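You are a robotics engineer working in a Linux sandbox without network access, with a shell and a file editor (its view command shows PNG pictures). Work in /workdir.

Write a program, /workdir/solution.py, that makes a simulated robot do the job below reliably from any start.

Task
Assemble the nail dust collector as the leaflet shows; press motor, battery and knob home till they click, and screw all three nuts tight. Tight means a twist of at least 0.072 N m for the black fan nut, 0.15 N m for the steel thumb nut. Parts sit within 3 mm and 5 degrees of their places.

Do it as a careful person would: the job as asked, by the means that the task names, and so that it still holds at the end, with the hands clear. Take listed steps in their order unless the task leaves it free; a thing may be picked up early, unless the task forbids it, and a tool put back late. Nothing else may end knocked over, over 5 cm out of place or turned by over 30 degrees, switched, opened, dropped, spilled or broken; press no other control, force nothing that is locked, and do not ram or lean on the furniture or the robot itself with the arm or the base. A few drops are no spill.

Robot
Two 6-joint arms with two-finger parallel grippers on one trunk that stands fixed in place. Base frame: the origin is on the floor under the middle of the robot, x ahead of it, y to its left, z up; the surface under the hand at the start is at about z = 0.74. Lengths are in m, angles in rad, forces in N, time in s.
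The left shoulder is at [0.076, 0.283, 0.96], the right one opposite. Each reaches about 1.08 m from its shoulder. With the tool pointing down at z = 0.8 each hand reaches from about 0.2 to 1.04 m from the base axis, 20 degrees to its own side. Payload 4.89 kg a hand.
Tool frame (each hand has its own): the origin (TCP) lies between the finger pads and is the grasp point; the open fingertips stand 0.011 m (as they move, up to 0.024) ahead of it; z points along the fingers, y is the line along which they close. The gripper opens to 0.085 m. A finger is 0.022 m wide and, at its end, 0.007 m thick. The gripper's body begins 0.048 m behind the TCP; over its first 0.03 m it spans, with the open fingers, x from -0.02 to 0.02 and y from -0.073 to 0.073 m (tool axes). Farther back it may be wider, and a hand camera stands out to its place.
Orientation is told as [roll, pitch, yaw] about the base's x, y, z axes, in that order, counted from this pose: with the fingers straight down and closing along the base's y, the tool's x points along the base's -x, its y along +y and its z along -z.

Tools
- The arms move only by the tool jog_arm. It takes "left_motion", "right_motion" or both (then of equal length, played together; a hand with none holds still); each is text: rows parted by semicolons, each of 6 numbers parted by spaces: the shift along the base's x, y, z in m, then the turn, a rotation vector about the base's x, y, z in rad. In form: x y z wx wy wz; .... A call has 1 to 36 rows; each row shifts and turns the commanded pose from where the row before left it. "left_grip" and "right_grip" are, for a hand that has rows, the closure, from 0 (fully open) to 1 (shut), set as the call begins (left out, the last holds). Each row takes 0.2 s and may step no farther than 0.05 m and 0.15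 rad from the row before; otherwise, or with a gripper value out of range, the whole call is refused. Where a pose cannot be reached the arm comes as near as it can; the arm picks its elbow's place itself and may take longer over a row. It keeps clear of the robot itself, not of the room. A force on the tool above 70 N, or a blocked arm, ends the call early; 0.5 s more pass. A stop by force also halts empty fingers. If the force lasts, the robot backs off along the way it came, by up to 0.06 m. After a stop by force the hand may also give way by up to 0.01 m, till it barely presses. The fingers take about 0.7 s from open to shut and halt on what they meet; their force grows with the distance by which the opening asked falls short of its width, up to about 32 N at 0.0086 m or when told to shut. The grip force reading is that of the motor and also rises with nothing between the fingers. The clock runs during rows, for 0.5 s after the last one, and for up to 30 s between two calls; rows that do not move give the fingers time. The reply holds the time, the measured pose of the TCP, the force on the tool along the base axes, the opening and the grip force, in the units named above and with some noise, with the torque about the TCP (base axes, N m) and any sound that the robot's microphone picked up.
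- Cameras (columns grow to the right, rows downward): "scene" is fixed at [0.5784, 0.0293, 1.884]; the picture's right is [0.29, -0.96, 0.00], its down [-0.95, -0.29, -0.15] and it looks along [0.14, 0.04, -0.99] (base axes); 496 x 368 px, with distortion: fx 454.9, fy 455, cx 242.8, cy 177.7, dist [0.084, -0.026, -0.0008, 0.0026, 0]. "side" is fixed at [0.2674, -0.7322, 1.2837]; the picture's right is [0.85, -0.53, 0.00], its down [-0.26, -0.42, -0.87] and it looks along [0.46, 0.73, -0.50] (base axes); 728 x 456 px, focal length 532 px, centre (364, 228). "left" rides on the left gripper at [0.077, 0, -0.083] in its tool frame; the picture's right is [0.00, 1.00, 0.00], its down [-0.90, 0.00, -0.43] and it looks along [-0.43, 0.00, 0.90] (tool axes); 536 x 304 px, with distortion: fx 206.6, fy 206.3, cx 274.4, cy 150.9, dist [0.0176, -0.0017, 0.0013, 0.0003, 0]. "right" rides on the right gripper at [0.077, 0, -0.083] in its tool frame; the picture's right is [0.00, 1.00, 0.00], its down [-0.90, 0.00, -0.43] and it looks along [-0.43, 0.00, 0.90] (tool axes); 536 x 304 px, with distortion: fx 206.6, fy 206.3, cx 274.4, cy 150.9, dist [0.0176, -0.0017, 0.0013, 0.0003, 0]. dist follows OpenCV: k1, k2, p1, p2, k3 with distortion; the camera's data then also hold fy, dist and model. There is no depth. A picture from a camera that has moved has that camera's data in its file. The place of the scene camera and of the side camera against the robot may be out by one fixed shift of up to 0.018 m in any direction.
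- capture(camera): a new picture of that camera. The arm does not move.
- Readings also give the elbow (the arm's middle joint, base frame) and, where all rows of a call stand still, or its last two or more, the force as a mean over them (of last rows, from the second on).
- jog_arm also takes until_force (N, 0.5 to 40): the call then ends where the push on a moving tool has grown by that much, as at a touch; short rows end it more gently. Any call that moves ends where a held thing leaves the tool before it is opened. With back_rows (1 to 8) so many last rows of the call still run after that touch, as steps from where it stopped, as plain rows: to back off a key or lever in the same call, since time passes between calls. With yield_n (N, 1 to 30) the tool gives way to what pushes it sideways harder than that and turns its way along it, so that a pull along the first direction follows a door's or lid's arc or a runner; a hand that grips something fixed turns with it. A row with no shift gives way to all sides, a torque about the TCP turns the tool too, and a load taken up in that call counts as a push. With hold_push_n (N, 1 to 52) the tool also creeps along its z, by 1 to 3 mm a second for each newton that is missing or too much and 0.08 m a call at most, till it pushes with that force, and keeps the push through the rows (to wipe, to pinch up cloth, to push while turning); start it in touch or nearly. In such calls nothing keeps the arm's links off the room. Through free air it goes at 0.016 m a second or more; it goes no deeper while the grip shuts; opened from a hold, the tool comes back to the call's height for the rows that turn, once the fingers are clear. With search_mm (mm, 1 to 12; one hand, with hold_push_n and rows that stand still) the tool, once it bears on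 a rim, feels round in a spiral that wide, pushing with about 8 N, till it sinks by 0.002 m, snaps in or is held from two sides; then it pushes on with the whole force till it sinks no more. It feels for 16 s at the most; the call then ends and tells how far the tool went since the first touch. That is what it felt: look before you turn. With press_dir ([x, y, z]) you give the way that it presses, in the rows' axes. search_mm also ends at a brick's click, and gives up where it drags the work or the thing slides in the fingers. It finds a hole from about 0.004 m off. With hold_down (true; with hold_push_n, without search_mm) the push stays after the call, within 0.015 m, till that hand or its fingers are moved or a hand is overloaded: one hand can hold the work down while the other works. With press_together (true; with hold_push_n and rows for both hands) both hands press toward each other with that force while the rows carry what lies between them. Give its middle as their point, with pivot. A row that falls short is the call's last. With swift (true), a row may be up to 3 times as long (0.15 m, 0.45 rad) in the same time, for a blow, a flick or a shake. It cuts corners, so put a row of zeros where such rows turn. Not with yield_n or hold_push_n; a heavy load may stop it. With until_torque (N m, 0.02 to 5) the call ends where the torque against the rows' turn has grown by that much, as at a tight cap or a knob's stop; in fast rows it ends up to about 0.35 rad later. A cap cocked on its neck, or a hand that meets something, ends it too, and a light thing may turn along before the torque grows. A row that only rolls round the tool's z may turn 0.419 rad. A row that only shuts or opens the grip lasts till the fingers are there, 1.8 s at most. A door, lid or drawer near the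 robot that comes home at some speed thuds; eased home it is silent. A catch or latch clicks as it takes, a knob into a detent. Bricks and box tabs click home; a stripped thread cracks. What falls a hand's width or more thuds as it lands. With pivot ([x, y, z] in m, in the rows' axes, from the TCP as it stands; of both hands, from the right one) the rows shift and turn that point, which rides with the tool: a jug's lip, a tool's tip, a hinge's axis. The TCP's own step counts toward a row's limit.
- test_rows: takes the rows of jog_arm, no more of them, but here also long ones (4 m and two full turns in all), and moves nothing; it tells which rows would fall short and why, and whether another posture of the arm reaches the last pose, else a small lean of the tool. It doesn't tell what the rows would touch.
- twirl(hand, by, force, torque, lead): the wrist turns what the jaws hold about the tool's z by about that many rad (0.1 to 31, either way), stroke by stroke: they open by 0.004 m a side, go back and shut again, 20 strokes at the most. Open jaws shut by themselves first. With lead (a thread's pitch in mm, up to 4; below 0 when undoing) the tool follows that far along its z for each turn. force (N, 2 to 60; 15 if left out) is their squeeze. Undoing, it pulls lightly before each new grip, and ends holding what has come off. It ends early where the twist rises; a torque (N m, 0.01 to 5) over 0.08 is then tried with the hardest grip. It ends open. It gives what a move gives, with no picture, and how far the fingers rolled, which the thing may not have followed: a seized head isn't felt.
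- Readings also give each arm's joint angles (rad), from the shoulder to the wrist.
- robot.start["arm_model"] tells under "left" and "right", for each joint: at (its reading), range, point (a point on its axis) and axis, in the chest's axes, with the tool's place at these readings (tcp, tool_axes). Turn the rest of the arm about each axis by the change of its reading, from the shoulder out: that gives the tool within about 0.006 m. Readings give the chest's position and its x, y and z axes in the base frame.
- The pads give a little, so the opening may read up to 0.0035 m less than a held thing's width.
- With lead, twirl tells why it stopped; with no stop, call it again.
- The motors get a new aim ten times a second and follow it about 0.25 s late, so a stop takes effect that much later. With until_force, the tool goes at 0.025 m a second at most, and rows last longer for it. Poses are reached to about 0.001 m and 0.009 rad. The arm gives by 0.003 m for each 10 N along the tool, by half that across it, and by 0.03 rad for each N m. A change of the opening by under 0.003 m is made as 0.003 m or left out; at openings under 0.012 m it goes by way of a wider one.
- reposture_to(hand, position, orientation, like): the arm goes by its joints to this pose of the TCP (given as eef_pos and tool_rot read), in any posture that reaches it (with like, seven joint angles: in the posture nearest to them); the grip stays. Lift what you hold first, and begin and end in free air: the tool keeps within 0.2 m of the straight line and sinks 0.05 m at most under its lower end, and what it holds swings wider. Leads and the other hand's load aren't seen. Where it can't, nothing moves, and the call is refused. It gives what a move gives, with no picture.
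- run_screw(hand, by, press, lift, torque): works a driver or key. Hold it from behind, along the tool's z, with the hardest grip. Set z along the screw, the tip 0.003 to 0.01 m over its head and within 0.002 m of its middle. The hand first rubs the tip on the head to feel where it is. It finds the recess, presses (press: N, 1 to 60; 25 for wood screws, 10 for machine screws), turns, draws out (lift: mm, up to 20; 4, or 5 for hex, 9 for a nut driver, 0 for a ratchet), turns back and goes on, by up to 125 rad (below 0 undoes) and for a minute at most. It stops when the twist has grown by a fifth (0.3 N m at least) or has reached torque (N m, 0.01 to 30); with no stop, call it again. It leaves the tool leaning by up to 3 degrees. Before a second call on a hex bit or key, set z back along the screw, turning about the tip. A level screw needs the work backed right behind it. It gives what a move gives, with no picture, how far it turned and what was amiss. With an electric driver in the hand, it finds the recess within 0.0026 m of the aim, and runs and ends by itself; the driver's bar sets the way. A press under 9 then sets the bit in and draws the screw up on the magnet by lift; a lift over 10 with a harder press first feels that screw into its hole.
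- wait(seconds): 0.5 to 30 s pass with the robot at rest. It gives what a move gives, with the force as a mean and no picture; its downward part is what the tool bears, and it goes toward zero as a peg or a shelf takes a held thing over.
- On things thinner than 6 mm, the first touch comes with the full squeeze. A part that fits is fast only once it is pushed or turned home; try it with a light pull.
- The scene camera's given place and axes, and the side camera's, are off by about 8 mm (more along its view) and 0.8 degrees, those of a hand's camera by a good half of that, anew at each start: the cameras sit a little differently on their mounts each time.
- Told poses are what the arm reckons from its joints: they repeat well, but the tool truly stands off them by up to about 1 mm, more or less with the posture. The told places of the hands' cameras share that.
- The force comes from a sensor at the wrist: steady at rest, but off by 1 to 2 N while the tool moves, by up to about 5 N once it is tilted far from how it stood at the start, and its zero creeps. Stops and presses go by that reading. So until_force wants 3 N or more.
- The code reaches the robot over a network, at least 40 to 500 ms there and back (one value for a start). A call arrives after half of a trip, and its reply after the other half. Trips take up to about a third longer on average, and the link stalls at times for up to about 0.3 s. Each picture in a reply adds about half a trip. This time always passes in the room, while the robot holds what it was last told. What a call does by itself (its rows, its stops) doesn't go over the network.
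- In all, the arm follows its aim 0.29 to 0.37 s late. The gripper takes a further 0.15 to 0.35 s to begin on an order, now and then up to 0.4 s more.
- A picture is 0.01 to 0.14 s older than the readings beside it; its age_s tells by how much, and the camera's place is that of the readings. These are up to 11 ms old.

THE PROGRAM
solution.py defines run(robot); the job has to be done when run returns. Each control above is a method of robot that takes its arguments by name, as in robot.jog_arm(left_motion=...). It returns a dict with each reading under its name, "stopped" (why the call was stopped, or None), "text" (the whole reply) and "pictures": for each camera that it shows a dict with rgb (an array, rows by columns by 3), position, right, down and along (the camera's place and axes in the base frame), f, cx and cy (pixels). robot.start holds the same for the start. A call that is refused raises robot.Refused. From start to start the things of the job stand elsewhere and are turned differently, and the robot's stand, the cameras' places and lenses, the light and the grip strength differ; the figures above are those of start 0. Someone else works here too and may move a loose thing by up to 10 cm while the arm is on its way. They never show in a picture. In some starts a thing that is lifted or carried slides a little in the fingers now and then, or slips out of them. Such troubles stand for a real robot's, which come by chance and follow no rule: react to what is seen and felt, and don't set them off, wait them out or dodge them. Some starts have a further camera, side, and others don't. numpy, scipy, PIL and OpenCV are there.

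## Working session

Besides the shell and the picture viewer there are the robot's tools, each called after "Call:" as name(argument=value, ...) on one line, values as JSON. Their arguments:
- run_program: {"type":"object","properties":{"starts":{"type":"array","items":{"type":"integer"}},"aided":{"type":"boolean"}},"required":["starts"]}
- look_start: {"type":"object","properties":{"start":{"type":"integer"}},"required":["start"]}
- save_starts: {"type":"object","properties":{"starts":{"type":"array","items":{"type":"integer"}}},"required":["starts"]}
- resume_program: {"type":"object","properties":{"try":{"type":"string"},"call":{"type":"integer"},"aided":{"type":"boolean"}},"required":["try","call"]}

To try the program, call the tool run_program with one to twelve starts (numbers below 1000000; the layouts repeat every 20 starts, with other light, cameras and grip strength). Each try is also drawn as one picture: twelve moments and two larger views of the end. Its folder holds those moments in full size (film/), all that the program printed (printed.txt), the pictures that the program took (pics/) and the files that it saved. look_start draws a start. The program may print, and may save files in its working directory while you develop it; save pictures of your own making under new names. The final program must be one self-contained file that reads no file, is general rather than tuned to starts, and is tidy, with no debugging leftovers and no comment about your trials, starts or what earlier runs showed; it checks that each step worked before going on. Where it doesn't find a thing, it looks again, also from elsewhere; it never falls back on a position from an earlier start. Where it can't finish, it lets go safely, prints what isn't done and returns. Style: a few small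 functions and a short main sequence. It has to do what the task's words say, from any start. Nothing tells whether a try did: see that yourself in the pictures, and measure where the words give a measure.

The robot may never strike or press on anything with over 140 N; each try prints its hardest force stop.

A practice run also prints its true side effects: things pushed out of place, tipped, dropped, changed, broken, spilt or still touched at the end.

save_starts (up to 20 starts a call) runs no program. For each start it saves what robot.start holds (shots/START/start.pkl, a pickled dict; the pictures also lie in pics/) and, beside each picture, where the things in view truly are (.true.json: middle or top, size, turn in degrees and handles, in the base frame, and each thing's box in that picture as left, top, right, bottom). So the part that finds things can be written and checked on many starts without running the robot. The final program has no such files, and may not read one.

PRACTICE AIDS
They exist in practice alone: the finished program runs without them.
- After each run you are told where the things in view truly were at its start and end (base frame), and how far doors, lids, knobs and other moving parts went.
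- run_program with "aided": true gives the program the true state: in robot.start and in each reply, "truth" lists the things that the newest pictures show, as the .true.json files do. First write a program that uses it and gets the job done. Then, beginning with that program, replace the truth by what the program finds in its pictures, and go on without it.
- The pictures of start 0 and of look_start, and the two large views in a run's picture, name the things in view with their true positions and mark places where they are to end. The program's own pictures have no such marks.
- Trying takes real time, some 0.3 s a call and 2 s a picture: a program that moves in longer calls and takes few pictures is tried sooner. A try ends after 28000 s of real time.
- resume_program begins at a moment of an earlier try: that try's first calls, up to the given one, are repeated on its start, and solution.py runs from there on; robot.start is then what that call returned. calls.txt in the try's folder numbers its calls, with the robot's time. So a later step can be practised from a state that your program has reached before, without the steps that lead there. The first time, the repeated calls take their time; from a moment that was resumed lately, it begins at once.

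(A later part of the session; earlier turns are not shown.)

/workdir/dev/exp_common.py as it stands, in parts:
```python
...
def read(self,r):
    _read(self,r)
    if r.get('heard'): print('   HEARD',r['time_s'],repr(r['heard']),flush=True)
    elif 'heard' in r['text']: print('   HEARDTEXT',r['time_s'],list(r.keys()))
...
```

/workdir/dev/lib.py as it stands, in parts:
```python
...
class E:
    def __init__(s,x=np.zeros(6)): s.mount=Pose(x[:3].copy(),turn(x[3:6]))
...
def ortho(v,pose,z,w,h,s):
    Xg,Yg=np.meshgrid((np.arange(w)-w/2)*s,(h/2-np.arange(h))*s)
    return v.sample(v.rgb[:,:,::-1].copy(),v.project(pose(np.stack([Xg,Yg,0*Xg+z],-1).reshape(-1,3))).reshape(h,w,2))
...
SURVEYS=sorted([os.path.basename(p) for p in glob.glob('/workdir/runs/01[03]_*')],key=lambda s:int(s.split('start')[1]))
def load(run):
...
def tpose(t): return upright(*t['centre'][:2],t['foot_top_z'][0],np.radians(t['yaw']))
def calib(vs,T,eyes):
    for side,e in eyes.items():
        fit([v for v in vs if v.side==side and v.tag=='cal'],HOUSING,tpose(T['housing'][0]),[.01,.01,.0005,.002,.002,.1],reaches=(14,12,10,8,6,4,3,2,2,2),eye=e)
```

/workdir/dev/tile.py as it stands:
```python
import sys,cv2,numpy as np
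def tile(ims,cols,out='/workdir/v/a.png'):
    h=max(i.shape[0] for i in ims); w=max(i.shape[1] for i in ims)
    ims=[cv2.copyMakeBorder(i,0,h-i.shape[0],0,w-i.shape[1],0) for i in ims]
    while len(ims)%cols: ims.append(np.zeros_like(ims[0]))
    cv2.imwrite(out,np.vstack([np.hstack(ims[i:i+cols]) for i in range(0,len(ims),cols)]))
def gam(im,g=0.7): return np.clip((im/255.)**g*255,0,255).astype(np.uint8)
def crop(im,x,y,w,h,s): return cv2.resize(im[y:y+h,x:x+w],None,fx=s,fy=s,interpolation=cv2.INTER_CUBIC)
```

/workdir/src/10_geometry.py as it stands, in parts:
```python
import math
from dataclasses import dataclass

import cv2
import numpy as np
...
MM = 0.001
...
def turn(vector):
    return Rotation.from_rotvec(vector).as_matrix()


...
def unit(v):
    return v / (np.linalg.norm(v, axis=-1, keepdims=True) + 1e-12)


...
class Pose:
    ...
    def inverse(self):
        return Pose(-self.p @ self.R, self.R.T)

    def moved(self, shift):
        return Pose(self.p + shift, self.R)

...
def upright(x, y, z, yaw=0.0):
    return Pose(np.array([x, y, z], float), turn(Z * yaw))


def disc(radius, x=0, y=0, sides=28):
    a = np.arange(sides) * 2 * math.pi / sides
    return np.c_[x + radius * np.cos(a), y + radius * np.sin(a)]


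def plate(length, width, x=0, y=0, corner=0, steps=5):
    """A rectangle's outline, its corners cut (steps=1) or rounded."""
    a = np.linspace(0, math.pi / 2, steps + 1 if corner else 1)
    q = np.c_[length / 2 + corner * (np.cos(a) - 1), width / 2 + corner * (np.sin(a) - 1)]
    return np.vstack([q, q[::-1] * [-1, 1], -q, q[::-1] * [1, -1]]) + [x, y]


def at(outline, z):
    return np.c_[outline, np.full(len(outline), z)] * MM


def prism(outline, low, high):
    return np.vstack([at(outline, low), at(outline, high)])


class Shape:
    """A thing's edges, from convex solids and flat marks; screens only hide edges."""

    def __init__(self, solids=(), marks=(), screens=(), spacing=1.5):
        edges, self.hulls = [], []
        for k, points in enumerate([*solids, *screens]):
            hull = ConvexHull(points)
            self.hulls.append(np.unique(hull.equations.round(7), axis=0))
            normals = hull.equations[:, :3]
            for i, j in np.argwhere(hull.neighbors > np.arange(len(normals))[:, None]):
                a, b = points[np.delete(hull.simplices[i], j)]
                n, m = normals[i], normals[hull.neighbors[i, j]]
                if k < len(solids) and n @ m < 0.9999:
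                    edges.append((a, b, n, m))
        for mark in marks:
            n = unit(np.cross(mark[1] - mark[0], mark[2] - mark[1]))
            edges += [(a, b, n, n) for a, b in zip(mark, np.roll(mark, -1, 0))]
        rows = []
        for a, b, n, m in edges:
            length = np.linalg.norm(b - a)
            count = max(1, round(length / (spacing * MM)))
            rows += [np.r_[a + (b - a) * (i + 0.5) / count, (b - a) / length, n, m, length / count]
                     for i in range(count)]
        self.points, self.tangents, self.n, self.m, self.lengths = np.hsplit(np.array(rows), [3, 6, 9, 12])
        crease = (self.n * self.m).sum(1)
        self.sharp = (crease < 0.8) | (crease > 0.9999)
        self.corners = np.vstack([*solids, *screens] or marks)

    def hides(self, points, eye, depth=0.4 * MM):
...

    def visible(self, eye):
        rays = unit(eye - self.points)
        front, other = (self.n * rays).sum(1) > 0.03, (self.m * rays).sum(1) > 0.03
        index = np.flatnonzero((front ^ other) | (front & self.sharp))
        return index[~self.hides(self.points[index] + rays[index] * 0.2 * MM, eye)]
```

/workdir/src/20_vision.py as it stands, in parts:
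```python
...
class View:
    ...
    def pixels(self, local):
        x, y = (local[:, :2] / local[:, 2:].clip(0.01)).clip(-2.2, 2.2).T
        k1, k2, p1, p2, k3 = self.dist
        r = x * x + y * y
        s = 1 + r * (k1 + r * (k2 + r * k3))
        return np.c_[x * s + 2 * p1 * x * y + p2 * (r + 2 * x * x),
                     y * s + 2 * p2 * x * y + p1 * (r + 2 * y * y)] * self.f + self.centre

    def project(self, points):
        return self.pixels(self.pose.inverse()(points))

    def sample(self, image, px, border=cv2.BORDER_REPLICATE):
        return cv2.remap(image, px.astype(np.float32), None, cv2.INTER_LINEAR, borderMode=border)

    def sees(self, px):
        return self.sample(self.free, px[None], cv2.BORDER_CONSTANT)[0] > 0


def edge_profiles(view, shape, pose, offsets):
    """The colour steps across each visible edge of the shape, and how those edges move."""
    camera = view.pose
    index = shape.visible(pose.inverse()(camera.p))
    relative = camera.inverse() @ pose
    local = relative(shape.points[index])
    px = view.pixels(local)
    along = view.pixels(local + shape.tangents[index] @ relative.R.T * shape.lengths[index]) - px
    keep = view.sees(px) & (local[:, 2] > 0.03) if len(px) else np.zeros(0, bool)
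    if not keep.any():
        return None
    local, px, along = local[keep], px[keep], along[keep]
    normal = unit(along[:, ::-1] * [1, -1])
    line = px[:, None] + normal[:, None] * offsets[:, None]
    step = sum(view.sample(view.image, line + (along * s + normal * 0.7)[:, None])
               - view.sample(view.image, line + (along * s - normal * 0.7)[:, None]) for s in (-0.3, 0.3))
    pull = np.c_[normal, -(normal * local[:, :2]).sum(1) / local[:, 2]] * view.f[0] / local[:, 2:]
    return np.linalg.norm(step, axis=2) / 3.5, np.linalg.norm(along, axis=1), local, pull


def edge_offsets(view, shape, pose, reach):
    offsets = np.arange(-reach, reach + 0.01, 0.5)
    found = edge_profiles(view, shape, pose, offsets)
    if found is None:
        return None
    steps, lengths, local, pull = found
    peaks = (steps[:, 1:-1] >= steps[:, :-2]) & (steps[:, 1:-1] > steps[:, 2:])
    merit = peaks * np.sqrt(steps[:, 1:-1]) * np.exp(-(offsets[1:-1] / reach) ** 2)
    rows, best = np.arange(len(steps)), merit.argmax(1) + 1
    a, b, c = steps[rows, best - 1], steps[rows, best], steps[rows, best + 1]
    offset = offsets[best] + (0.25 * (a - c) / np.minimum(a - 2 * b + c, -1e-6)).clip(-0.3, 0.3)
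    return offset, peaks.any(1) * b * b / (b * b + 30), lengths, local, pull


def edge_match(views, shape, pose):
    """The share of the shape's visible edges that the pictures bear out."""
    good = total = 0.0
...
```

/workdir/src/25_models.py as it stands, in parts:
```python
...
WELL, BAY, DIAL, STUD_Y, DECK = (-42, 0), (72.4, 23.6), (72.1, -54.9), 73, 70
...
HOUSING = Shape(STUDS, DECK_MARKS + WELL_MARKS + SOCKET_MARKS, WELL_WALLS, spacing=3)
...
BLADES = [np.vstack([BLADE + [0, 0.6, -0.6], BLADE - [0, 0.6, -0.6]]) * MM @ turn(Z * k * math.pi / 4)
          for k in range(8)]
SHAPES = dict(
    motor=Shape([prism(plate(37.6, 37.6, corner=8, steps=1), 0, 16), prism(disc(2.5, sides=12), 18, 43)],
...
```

View /workdir/v/a.png

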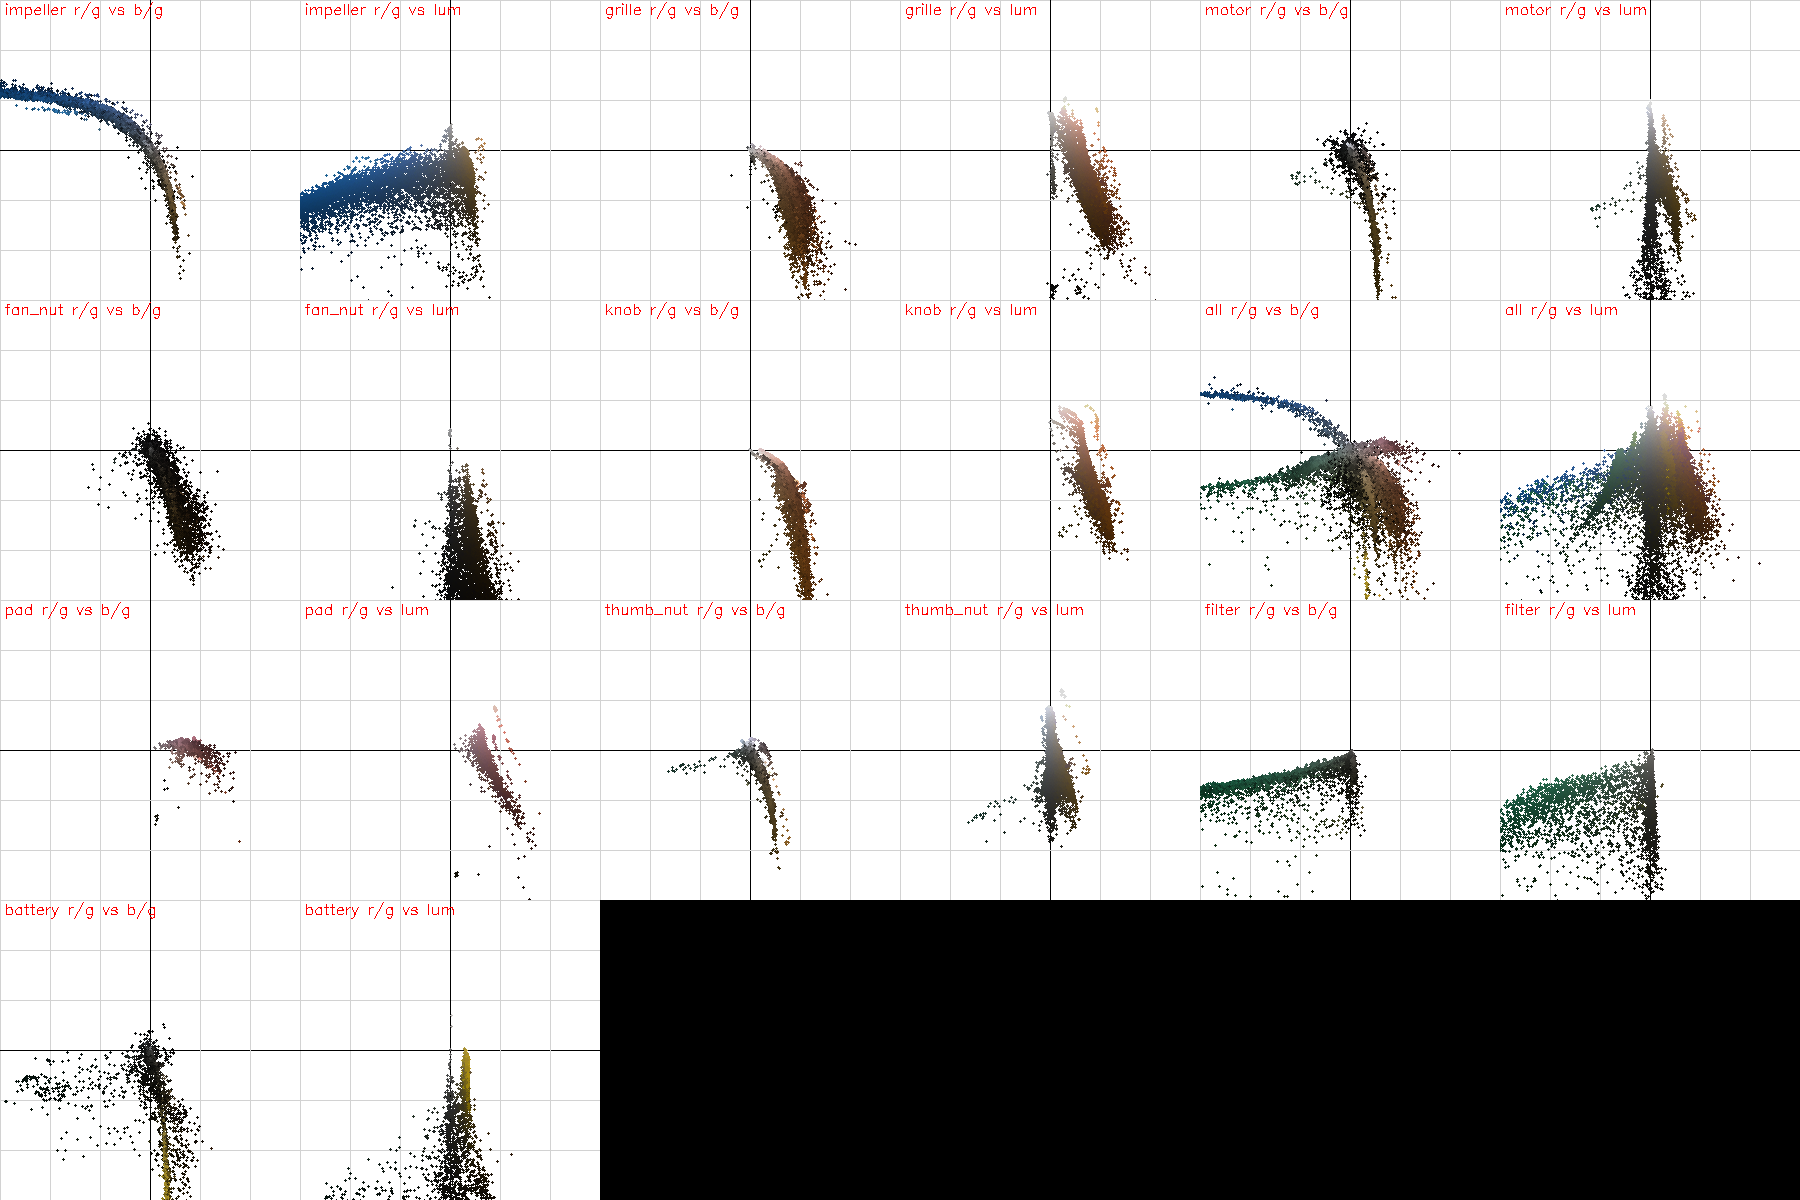

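```bash
cd /workdir && cat > /tmp/m.py <<'E'
from lib import *
vs,T,eyes=load('010_start22'); calib(vs,T,eyes)
t=T['leaflet'][0]; print(t)
P=upright(t['centre'][0]-.0965,t['centre'][1],.74,np.radians(t['yaw']))
# sheet plane: x along width, y up the slope
S=P@Pose(np.zeros(3),turn(X*np.radians(60)))@upright(0,.15,0)
ims=[ortho(vs[n],S,0,700,520,.0007) for n in (2,3,4,9)]
for im in ims:
    for k in range(-200,201,50):
        cv2.line(im,(int(350+k/.7),0),(int(350+k/.7),8),(0,0,255)); cv2.line(im,(0,int(260-k/.7)),(8,int(260-k/.7)),(0,0,255))
tile(ims,2)
E
./py /tmp/m.py
```

```text
{'name': 'dust collector leaflet', 'centre': [0.863, -0.01, 0.873], 'size': [0.42, 0.193, 0.265], 'yaw': -90.0, 'tilt': 0, 'foot_top_z': [0.74, 1.005]}
```

View /workdir/v/a.png

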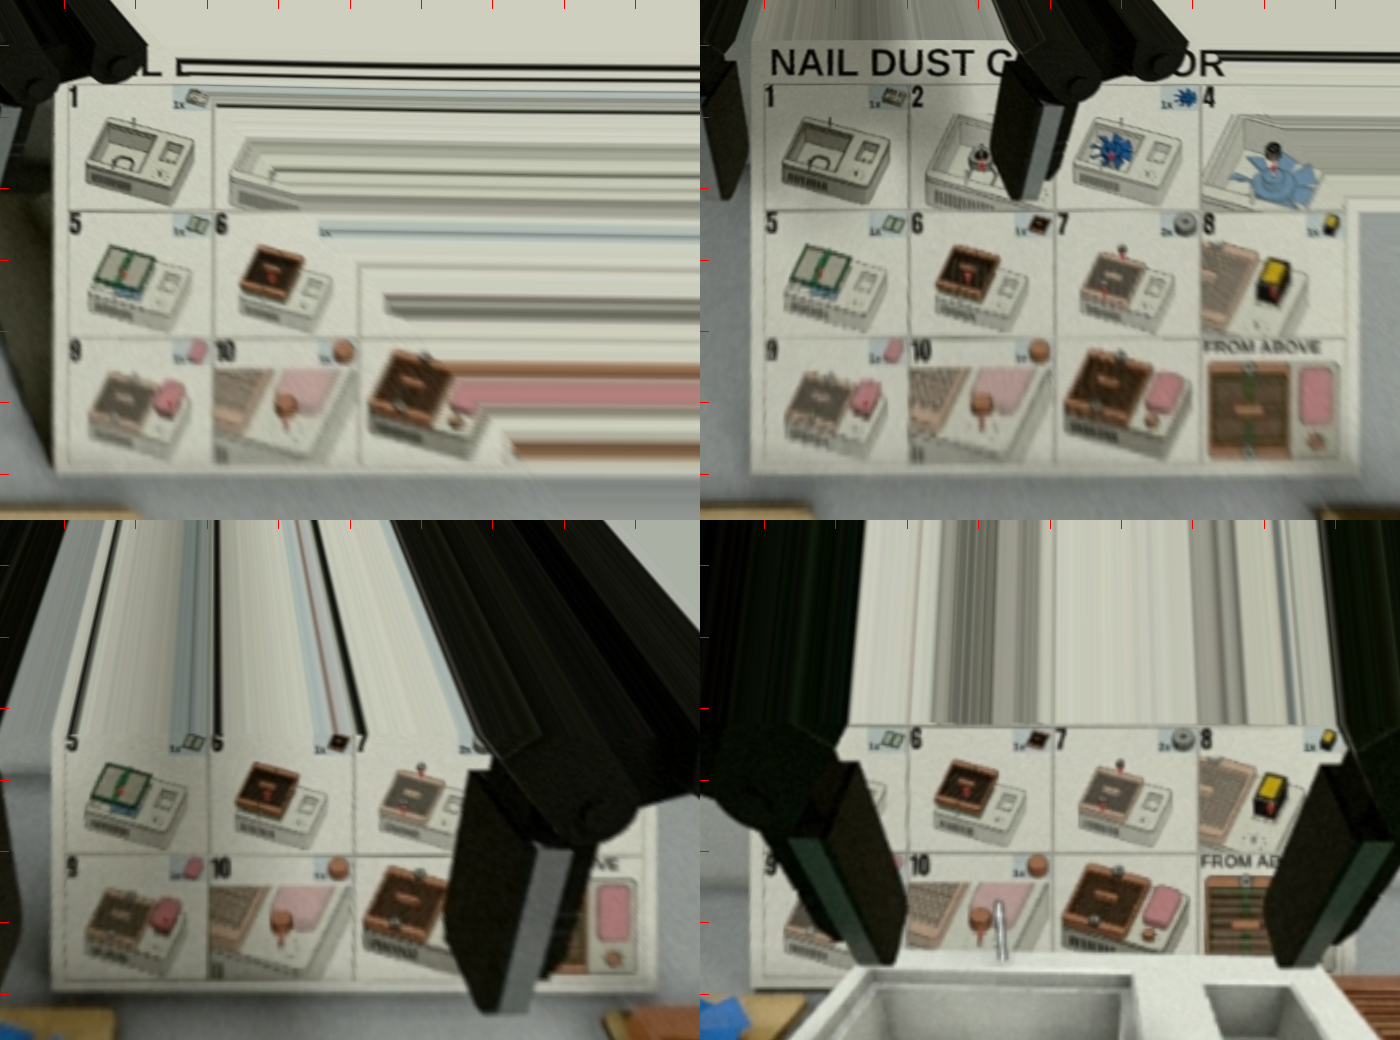

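```bash
cd /workdir && python3 - <<'E'
import re
g=open('src/10_geometry.py').read()
g=g.replace("from dataclasses import dataclass\n","from dataclasses import dataclass\nfrom functools import cached_property\n")
g=g.replace("""    def __init__(self, solids=(), marks=(), screens=(), spacing=1.5):
        edges, self.hulls = [], []
""","""    def __init__(self, solids=(), marks=(), screens=(), spacing=1.5):
        self.solids, self.marks, self.screens = list(solids), list(marks), list(screens)
        edges, self.hulls = [], []
""")
g=g.replace("""        self.corners = np.vstack([*solids, *screens] or marks)
""","""        self.corners = np.vstack([*solids, *screens, *marks])
        self.bounds = np.unique(ConvexHull(self.corners).equations.round(7), axis=0)
        self.middle = (self.corners.min(0) + self.corners.max(0)) / 2
        self.radius = np.linalg.norm((self.corners - self.middle)[:, :2], axis=1).max()

    def distance(self, points):
        return (points @ self.bounds[:, :3].T + self.bounds[:, 3]).max(1)
""")
g=g.replace("""    def visible(self, eye):
        rays = unit(eye - self.points)
        front, other = (self.n * rays).sum(1) > 0.03, (self.m * rays).sum(1) > 0.03
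        index = np.flatnonzero((front ^ other) | (front & self.sharp))
        return index[~self.hides(self.points[index] + rays[index] * 0.2 * MM, eye)]
""","""    def visible(self, eye, most=9999):
        rays = unit(eye - self.points)
        front, other = (self.n * rays).sum(1) > 0.03, (self.m * rays).sum(1) > 0.03
        index = np.flatnonzero((front ^ other) | (front & self.sharp))
        index = index[::len(index) // most + 1]
        return index[~self.hides(self.points[index] + rays[index] * 0.2 * MM, eye)]
""")
open('src/10_geometry.py','w').write(g)
v=open('src/20_vision.py').read()
v=v.replace("""    def sees(self, px):
        return self.sample(self.free, px[None], cv2.BORDER_CONSTANT)[0] > 0
""","""    def sees(self, px):
        return self.sample(self.free, px[None], cv2.BORDER_CONSTANT)[0] > 0

    def silhouette(self, points):
        mask = np.zeros_like(self.free)
        return cv2.fillConvexPoly(mask, cv2.convexHull(self.project(points).round().astype(np.int32)), 1)

    @cached_property
    def colours(self):
        \"\"\"For each material, how much each pixel looks like it, from 0 to 1.\"\"\"
        rgb = cv2.GaussianBlur(self.rgb.astype(np.float32), (0, 0), 0.7) + 6
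        seen = rgb[self.free > 0]
        logs = np.log(rgb / np.median(seen[seen.max(1) < 1.25 * seen.min(1)], axis=0))
        red, blue, light = logs[..., 0] - logs[..., 1], logs[..., 2] - logs[..., 1], logs.mean(2)
        around = cv2.medianBlur(self.rgb, 41).astype(np.float32) + 6
        odd = np.linalg.norm(np.log(rgb / around), axis=2)
        grey, coppery = ramp(np.hypot(red, blue / 2), 0.2, 0.1), ramp(red + 0.22 * blue, 0.13, 0.22)
        black = ramp(np.log(rgb.max(2) / around.max(2).clip(np.median(seen) / 1.5)), -0.5, -1.0)
        yellow = ramp(blue, -1.0, -1.4) * (1 - coppery) * ramp(light, -1.2, -0.8)
        return dict(white=grey * ramp(light, 0.05, 0.25), steel=grey * ramp(odd, 0.08, 0.4), black=black,
                    battery=np.maximum(ramp(np.log(rgb.max(2) / np.median(seen)), -0.7, -1.1), yellow),
                    blue=ramp(blue, 0.15, 0.35) * ramp(red, -0.1, -0.4),
                    green=ramp(red, -0.55, -0.85) * ramp(blue, 0.1, 0),
                    pink=ramp(red, 0.12, 0.22) * ramp(blue, -0.2, -0.1), copper=coppery * ramp(blue, -0.06, -0.16),
                    wood=ramp(blue, -0.2, -0.4) * ramp(red, 0, 0.1) * (1 - coppery))

    @cached_property
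    def edges(self):
        \"\"\"For eight directions, how near each pixel is to an edge that runs that way.\"\"\"
        gx, gy = (cv2.Sobel(self.image, -1, *axis) / 6 for axis in ((1, 0), (0, 1)))
        upright_edge, slanted_edge = (gy * gy - gx * gx).sum(2), -2 * (gx * gy).sum(2)
        maps = []
        for angle in np.arange(8) * math.pi / 4:
            power = (upright_edge * math.cos(angle) + slanted_edge * math.sin(angle)).clip(0)
            maps.append(cv2.GaussianBlur(power / (power + 60), (0, 0), 1.2) * self.free)
        return np.pad(maps, ((0, 0), (1, 1), (1, 1)))


def ramp(value, zero, one):
    return ((value - zero) / (one - zero)).clip(0, 1)
""")
open('src/20_vision.py','w').write(v)
E
cat > src/22_find.py <<'E'


# ---------------------------------------------------------------- finding things

TABLE = 0.74


@dataclass(eq=False)
class Kind:
    name: str
    shape: Shape
    colour: str
    period: float = 0.0
    leans: tuple = (0,)

    @cached_property
    def attitudes(self):
        """The ways in which it may lie."""
        step = min(0.5, 6 * MM / self.shape.radius)
        return [turn(Z * yaw) @ turn(Y * lean) @ turn(Z * side) for lean in self.leans
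                for side in np.arange(0, self.period * bool(lean) or 0.1, math.pi / 4)
                for yaw in np.arange(0, 2 * math.pi if lean else self.period or 0.1, step)]


def best_views(views, point, count):
    def merit(view):
        ray = point - view.pose.p
        around = point + np.c_[disc(0.015, sides=6), np.zeros(6)]
        return view.sees(view.project(around)).mean() * -ray[2] / (ray @ ray)
    return [view for view in sorted(views, key=merit, reverse=True)[:count] if merit(view) > 0]


def blobs(views, kind, near, span, height, taken):
    """Places within the span where the kind's colour makes a patch of about its size, likeliest first."""
    cell = max(2 * MM, kind.shape.radius / 15)
    steps = np.arange(-span, span, cell)
    grid = np.stack(np.meshgrid(near[0] + steps, near[1] + steps, [height], indexing="ij"), -1).reshape(-1, 3)
    total, weight = np.zeros((2, len(steps), len(steps)), np.float32)
    for view in views:
        px, ray = view.project(grid).reshape(len(steps), -1, 2), grid - view.pose.p
        trust = view.sample(view.free, px, cv2.BORDER_CONSTANT) * (ray[:, 2] / (ray * ray).sum(1)).reshape(total.shape) ** 4
        total += trust * view.sample(view.colours[kind.colour], px)
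        weight += trust
    seen, size = total / (weight + 1e-3), kind.shape.radius / cell
    response = cv2.GaussianBlur(seen, (0, 0), size * 0.5) - 0.8 * cv2.GaussianBlur(seen, (0, 0), size * 1.2)
    window = np.ones((2 * round(size) + 1,) * 2, np.uint8)
    peaks = np.flatnonzero((response == cv2.dilate(response, window)) & (response > 0.03))
    places = grid[peaks[np.argsort(-response.flat[peaks])]]
    for other, pose in taken:
        places = places[other.shape.distance(pose.inverse()(places)) > 4 * MM]
    return places


def guesses(views, kind, point, floors, count):
    """The poses near the point, resting on one of the floors, whose edges the pictures bear out best."""
    shape, scored = kind.shape, []
    steps = np.linspace(-1, 1, 17) * (8 * MM + 0.2 * shape.radius)
    shifts = np.stack(np.meshgrid(steps, steps, np.array(floors) - floors[0]), -1).reshape(-1, 3)
    cameras = [view.pose for view in views]
    slides = [view.project(point + shifts) - view.project([point]) for view in views]
    for R in kind.attitudes:
        pose = Pose(np.r_[(point - R @ shape.middle)[:2], floors[0] - (shape.corners @ R[2]).min()], R)
        total, seen = np.zeros(len(shifts)), 8
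        for view, camera, slide in zip(views, cameras, slides):
            index, relative = shape.visible(pose.inverse()(camera.p), 70), camera.inverse() @ pose
            px = view.pixels(relative(shape.points[index]))
            along = view.pixels(relative(shape.points[index] + shape.tangents[index] * MM)) - px
            way = np.round(np.arctan2(along[:, 1], along[:, 0]) * 8 / math.pi).astype(int) % 8
            u, v = (px[:, None] + slide + 1.5).astype(int).clip(0, np.array(view.free.shape[::-1]) + 1).T
            total += view.edges[way, v, u].sum(1)
            seen += view.sees(px).sum() if len(px) else 0
        scored.append((total.max() / seen, pose.moved(shifts[total.argmax()])))
    return [pose for _, pose in sorted(scored, key=lambda pair: -pair[0])[:count]]


def colour_share(views, kind, pose):
    masks = [view.silhouette(pose(kind.shape.corners)) & view.free for view in views]
    return sum((view.colours[kind.colour] * mask).sum() for view, mask in zip(views, masks)) / (np.sum(masks) + 1)
E
python3 - <<'E'
m=open('/workdir/src/25_models.py').read()
m=m[:m.index("SHAPES = dict(")]+'''SLOPE = Pose(np.zeros(3), turn(X * math.pi / 3))
PANELS = [SLOPE(at(plate(100.5, 88, 100.5 * i - 151, 88 * j + 52), 0)) for i in range(4) for j in range(3)]
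SHEET = SLOPE(at(plate(420, 303, 0, 151.5), 0))
ANY_LEAN = (0, 0.6, math.pi / 2)

KINDS = {kind.name: kind for kind in [
    Kind("housing", HOUSING, "white", 2 * math.pi),
    Kind("leaflet", Shape([], [SHEET, *PANELS], [np.vstack([SHEET, at(plate(420, 193, 0, 96.5), 0)])], 10), "white", 2 * math.pi),
    Kind("board", Shape([prism(plate(260, 260, corner=6), 0, 8)], spacing=6), "wood", math.pi / 2),
    Kind("grille", Shape([prism(plate(140, 164, corner=9), 0, 20), prism(plate(47, 14.5), 20, 33)],
                         [at(plate(126, 126), 20)] + [at(disc(2.8, 0, s * STUD_Y, 14), 20) for s in (-1, 1)], spacing=3),
         "copper", math.pi),
    Kind("filter", Shape([prism(plate(124, 124), 0, 11.5), prism(plate(14, 40), 11.5, 23.5)],
                         [at(plate(49, 112, s * 31.5), 11.5) for s in (-1, 1)], spacing=3), "green", math.pi),
    Kind("impeller", Shape([prism(disc(26), 0, 11), prism(disc(12.6), 11, 25.5), *BLADES],
                           [at(disc(2.6, sides=14), 25.5)], spacing=2.5), "blue", math.pi / 4),
    Kind("pad", Shape([np.vstack([prism(plate(55.5, 96, corner=12), 5, 23), at(plate(48, 88.5, corner=10), 29)])], spacing=2),
         "pink", math.pi, (0, 0.2)),
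    Kind("battery", Shape([prism(plate(38, 60), 0, 44)], [at(plate(27.6, 46), 44)], spacing=2), "battery", math.pi,
         (0, 0.35, math.pi / 2)),
    Kind("motor", Shape([prism(plate(37.6, 37.6, corner=8, steps=1), 0, 16), prism(disc(2.5, sides=12), 18, 43)],
                        [at(disc(11.7), 18)]), "steel", math.pi / 2, (0, 0.3, math.pi / 2)),
    Kind("knob", Shape([prism(disc(12.7), 0, 15.8)]), "copper", 0, ANY_LEAN),
    Kind("fan_nut", Shape([prism(disc(9.7), 1, 13.7)], [at(disc(2.9, sides=14), 13.7)]), "black", 0, ANY_LEAN),
    Kind("thumb_nut", Shape([prism(disc(11.6), 1, 12.8)], [at(disc(3, sides=14), 12.8)]), "steel", 0, ANY_LEAN)]}
SHAPES = {name: kind.shape for name, kind in KINDS.items()}
'''
open('/workdir/src/25_models.py','w').write(m)
E
cat >> dev/lib.py <<'E'
def loaded(run):
    vs,T,eyes=load(run)
    for k,(p,R) in pickle.load(open(f'/workdir/runs/{run}/mounts.pkl','rb')).items(): eyes[k].mount=Pose(p,R)
    return vs,T,eyes
def lpose(t): return upright(*t['centre'][:2],.74,np.radians(t['yaw']))@upright(0,-.0965,0)
E
cat > /tmp/b.py <<'E'
from lib import *
import time
from collections import defaultdict
res=defaultdict(list)
for run in SURVEYS:
    vs,T,eyes=loaded(run); high=[v for v in vs if v.tag=='high']; H=tpose(T['housing'][0])
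    taken=[(KINDS['housing'],H),(KINDS['leaflet'],lpose(T['leaflet'][0]))]
    for name,k in KINDS.items():
        if name=='leaflet': continue
        c=blobs(high if name!='housing' else high[3:6],k,H.p,.6,TABLE+.004+k.shape.middle[2]*(1 if name!='housing' else 1.3),taken if name not in('housing','board') else [])
        for t in T[name]:
            d=np.linalg.norm(c[:,:2]-t['centre'][:2],axis=1); res[name].append('%d:%.0f'%(d.argmin(),d.min()*1e3))
            if name not in('housing','board'): taken.append((k,tpose(t)))
for k,l in res.items(): print(k,' '.join(l))
E
time ./py /tmp/b.py
```

```text
housing 1:37 2:39 1:37 0:34 3:26 0:34 1:26 1:25 2:7 1:34 2:37 2:34 1:34 0:37 1:34 0:34 0:37 0:52 1:42 2:37
board 0:21 1:63 1:15 0:49 0:40 1:55 0:47 1:69 0:32 1:57 0:34 1:52 0:45 1:67 0:29 1:48 0:36 1:73 1:64 0:15 0:12 1:56 0:30 1:64 0:24 1:60 0:26 1:47 0:34 1:54 1:60 0:35 0:18 1:50 0:33 1:53 0:43 1:73 0:29 1:57
grille 0:3 0:5 0:4 0:8 0:3 0:6 0:8 0:4 0:6 0:6 0:8 0:4 0:3 0:10 0:6 0:11 0:3 0:3 0:5 0:4
filter 0:2 0:5 0:3 0:5 0:7 0:10 0:4 0:3 0:5 0:7 0:10 0:14 0:6 0:10 0:6 0:3 0:7 0:10 0:6 0:4
impeller 0:4 0:5 0:4 0:3 0:3 0:2 0:2 0:5 0:4 0:4 0:3 0:4 0:5 0:1 0:2 0:4 0:5 0:7 0:4 0:3
pad 0:0 0:1 0:2 0:2 0:2 0:2 0:1 0:4 0:2 0:1 0:2 0:3 0:2 0:3 0:1 0:4 0:2 0:2 0:2 0:1
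battery 2:3 1:2 0:4 1:5 3:1 0:6 0:3 0:3 5:5 1:3 0:1 0:2 0:3 1:4 1:5 2:6 0:3 0:4 0:1 0:2
motor 0:1 53:8 0:2 2:1 0:2 0:1 0:0 2:2 0:0 0:1 0:1 0:1 3:2 0:1 2:1 0:2 4:1 0:1 0:2 0:1
knob 0:4 9:1 0:2 0:2 0:4 0:2 0:1 0:1 0:2 0:6 0:4 0:1 0:2 0:4 0:1 0:1 0:0 0:2 0:1 0:1
fan_nut 0:0 0:1 0:2 0:1 0:1 0:1 0:2 0:2 0:1 0:1 0:0 0:1 0:1 1:0 0:1 0:1 0:1 0:2 0:1 0:1
thumb_nut 1:3 24:2 1:2 0:1 53:6 48:3 0:2 49:15 0:2 39:13 55:11 21:4 52:5 57:1 0:1 5:4 72:2 0:2 1:2 54:14 15:12 0:2 3:3 6:9 43:13 17:3 76:4 48:11 1:1 3:8 35:14 1:1 1:2 0:9 2:3 29:12 4:3 1:1 51:11 74:9
real	1m22.459s
user	2m29.789s
sys	0m0.343s
```

```bash
cd /workdir && cat > /tmp/m.py <<'E'
from lib import *
ims=[]
for run in SURVEYS:
    vs,T,eyes=loaded(run); high=[v for v in vs if v.tag=='high']
    for t in T['thumb_nut']:
        c=np.array(t['centre'])
        for v in best_views(high,c,2):
            px=v.project([c])[0]; im=cv2.getRectSubPix(v.rgb[:,:,::-1].copy(),(32,32),tuple(px))
            ims.append(cv2.resize(im,None,fx=4,fy=4,interpolation=cv2.INTER_CUBIC))
tile(ims,12)
E
./py /tmp/m.py
```

```text
(no output)
```

View /workdir/v/a.png

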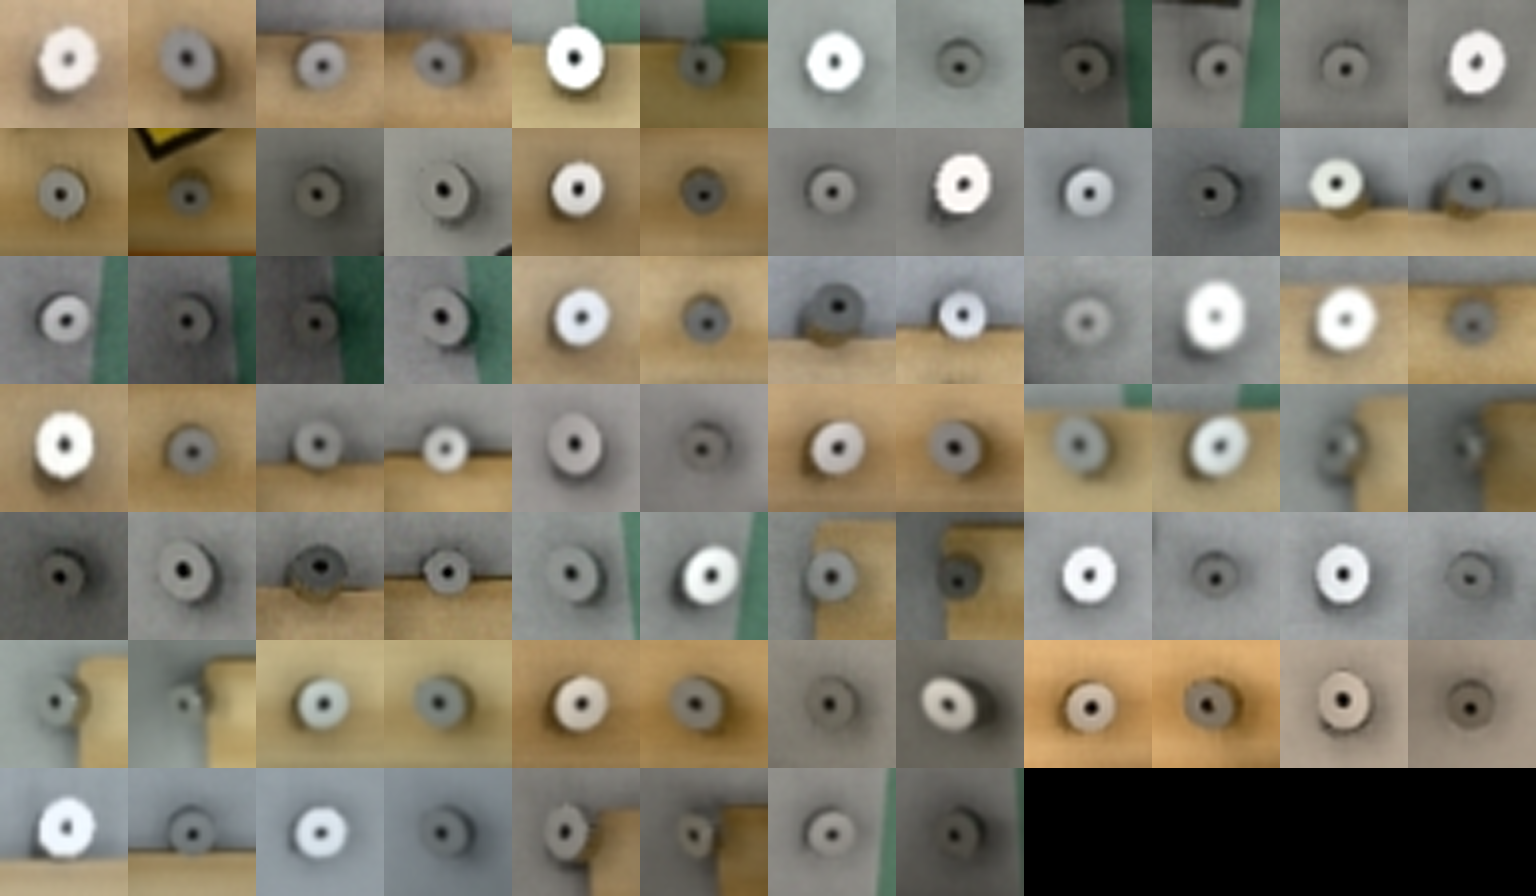

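```bash
cd /workdir && python3 - <<'E'
v=open('src/20_vision.py').read()
v=v.replace("""        odd = np.linalg.norm(np.log(rgb / around), axis=2)
""","""        power, upright_edge, slanted_edge = (cv2.GaussianBlur(part, (0, 0), 2.0) for part in self.gradients)
        rounded = power - np.hypot(upright_edge, slanted_edge)
""")
v=v.replace("steel=grey * ramp(odd, 0.08, 0.4)","steel=grey * rounded / (rounded + 150)")
v=v.replace("""    @cached_property
    def edges(self):""","""    @cached_property
    def gradients(self):
        gx, gy = (cv2.Sobel(self.image, -1, *axis) / 6 for axis in ((1, 0), (0, 1)))
        return (gy * gy + gx * gx).sum(2), (gy * gy - gx * gx).sum(2), -2 * (gx * gy).sum(2)

    @cached_property
    def edges(self):""")
v=v.replace("""        gx, gy = (cv2.Sobel(self.image, -1, *axis) / 6 for axis in ((1, 0), (0, 1)))
        upright_edge, slanted_edge = (gy * gy - gx * gx).sum(2), -2 * (gx * gy).sum(2)
        maps = []""","""        _, upright_edge, slanted_edge = self.gradients
        maps = []""")
open('src/20_vision.py','w').write(v)
E
cat > /tmp/b.py <<'E'
from lib import *
import time
cv2.setNumThreads(1)
from collections import defaultdict
res=defaultdict(list); ims=[]
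for run in SURVEYS:
    vs,T,eyes=loaded(run); high=[v for v in vs if v.tag=='high']; H=tpose(T['housing'][0])
    taken=[(KINDS['housing'],H),(KINDS['leaflet'],lpose(T['leaflet'][0]))]
    for name,k in KINDS.items():
        if name in('leaflet','housing','board'): continue
        if name in('motor','thumb_nut'):
            c=blobs(high,k,H.p,.6,TABLE+.004+k.shape.middle[2],taken); c=c[(c[:,0]>H.p[0]-.36)&(c[:,0]<H.p[0]+.25)]
        for t in T[name]:
            if name in('motor','thumb_nut'): d=np.linalg.norm(c[:,:2]-t['centre'][:2],axis=1); res[name].append('%d/%d:%.0f'%(d.argmin(),len(d),d.min()*1e3))
            taken.append((k,tpose(t)))
    if len(ims)<8: ims+=[high[7].rgb[:,:,::-1],cv2.cvtColor((high[7].colours['steel']*255).astype(np.uint8),cv2.COLOR_GRAY2BGR)]
for k,l in res.items(): print(k,' '.join(l))
tile(ims,2)
E
time OMP_NUM_THREADS=1 ./py /tmp/b.py
```

```text
motor 0/32:1 6/28:8 0/24:0 0/31:1 0/29:1 0/23:1 0/26:0 0/29:2 0/24:0 0/40:1 0/19:1 0/20:1 0/26:0 0/27:1 0/21:1 0/25:2 0/26:1 0/27:1 0/22:2 0/27:1
thumb_nut 1/58:2 0/58:2 1/58:2 0/58:1 1/47:2 0/47:0 1/54:2 0/54:0 1/49:2 0/49:2 0/57:1 1/57:3 1/62:1 0/62:2 1/52:1 0/52:4 0/56:2 1/56:4 1/71:2 0/71:3 0/49:0 1/49:2 0/50:3 1/50:2 0/65:1 1/65:5 0/53:1 1/53:2 0/55:1 1/55:1 1/62:4 0/62:2 1/51:2 0/51:1 1/61:3 0/61:0 1/60:1 0/60:1 1/60:5 0/60:1
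real	0m39.322s
user	0m39.057s
sys	0m0.244s
```

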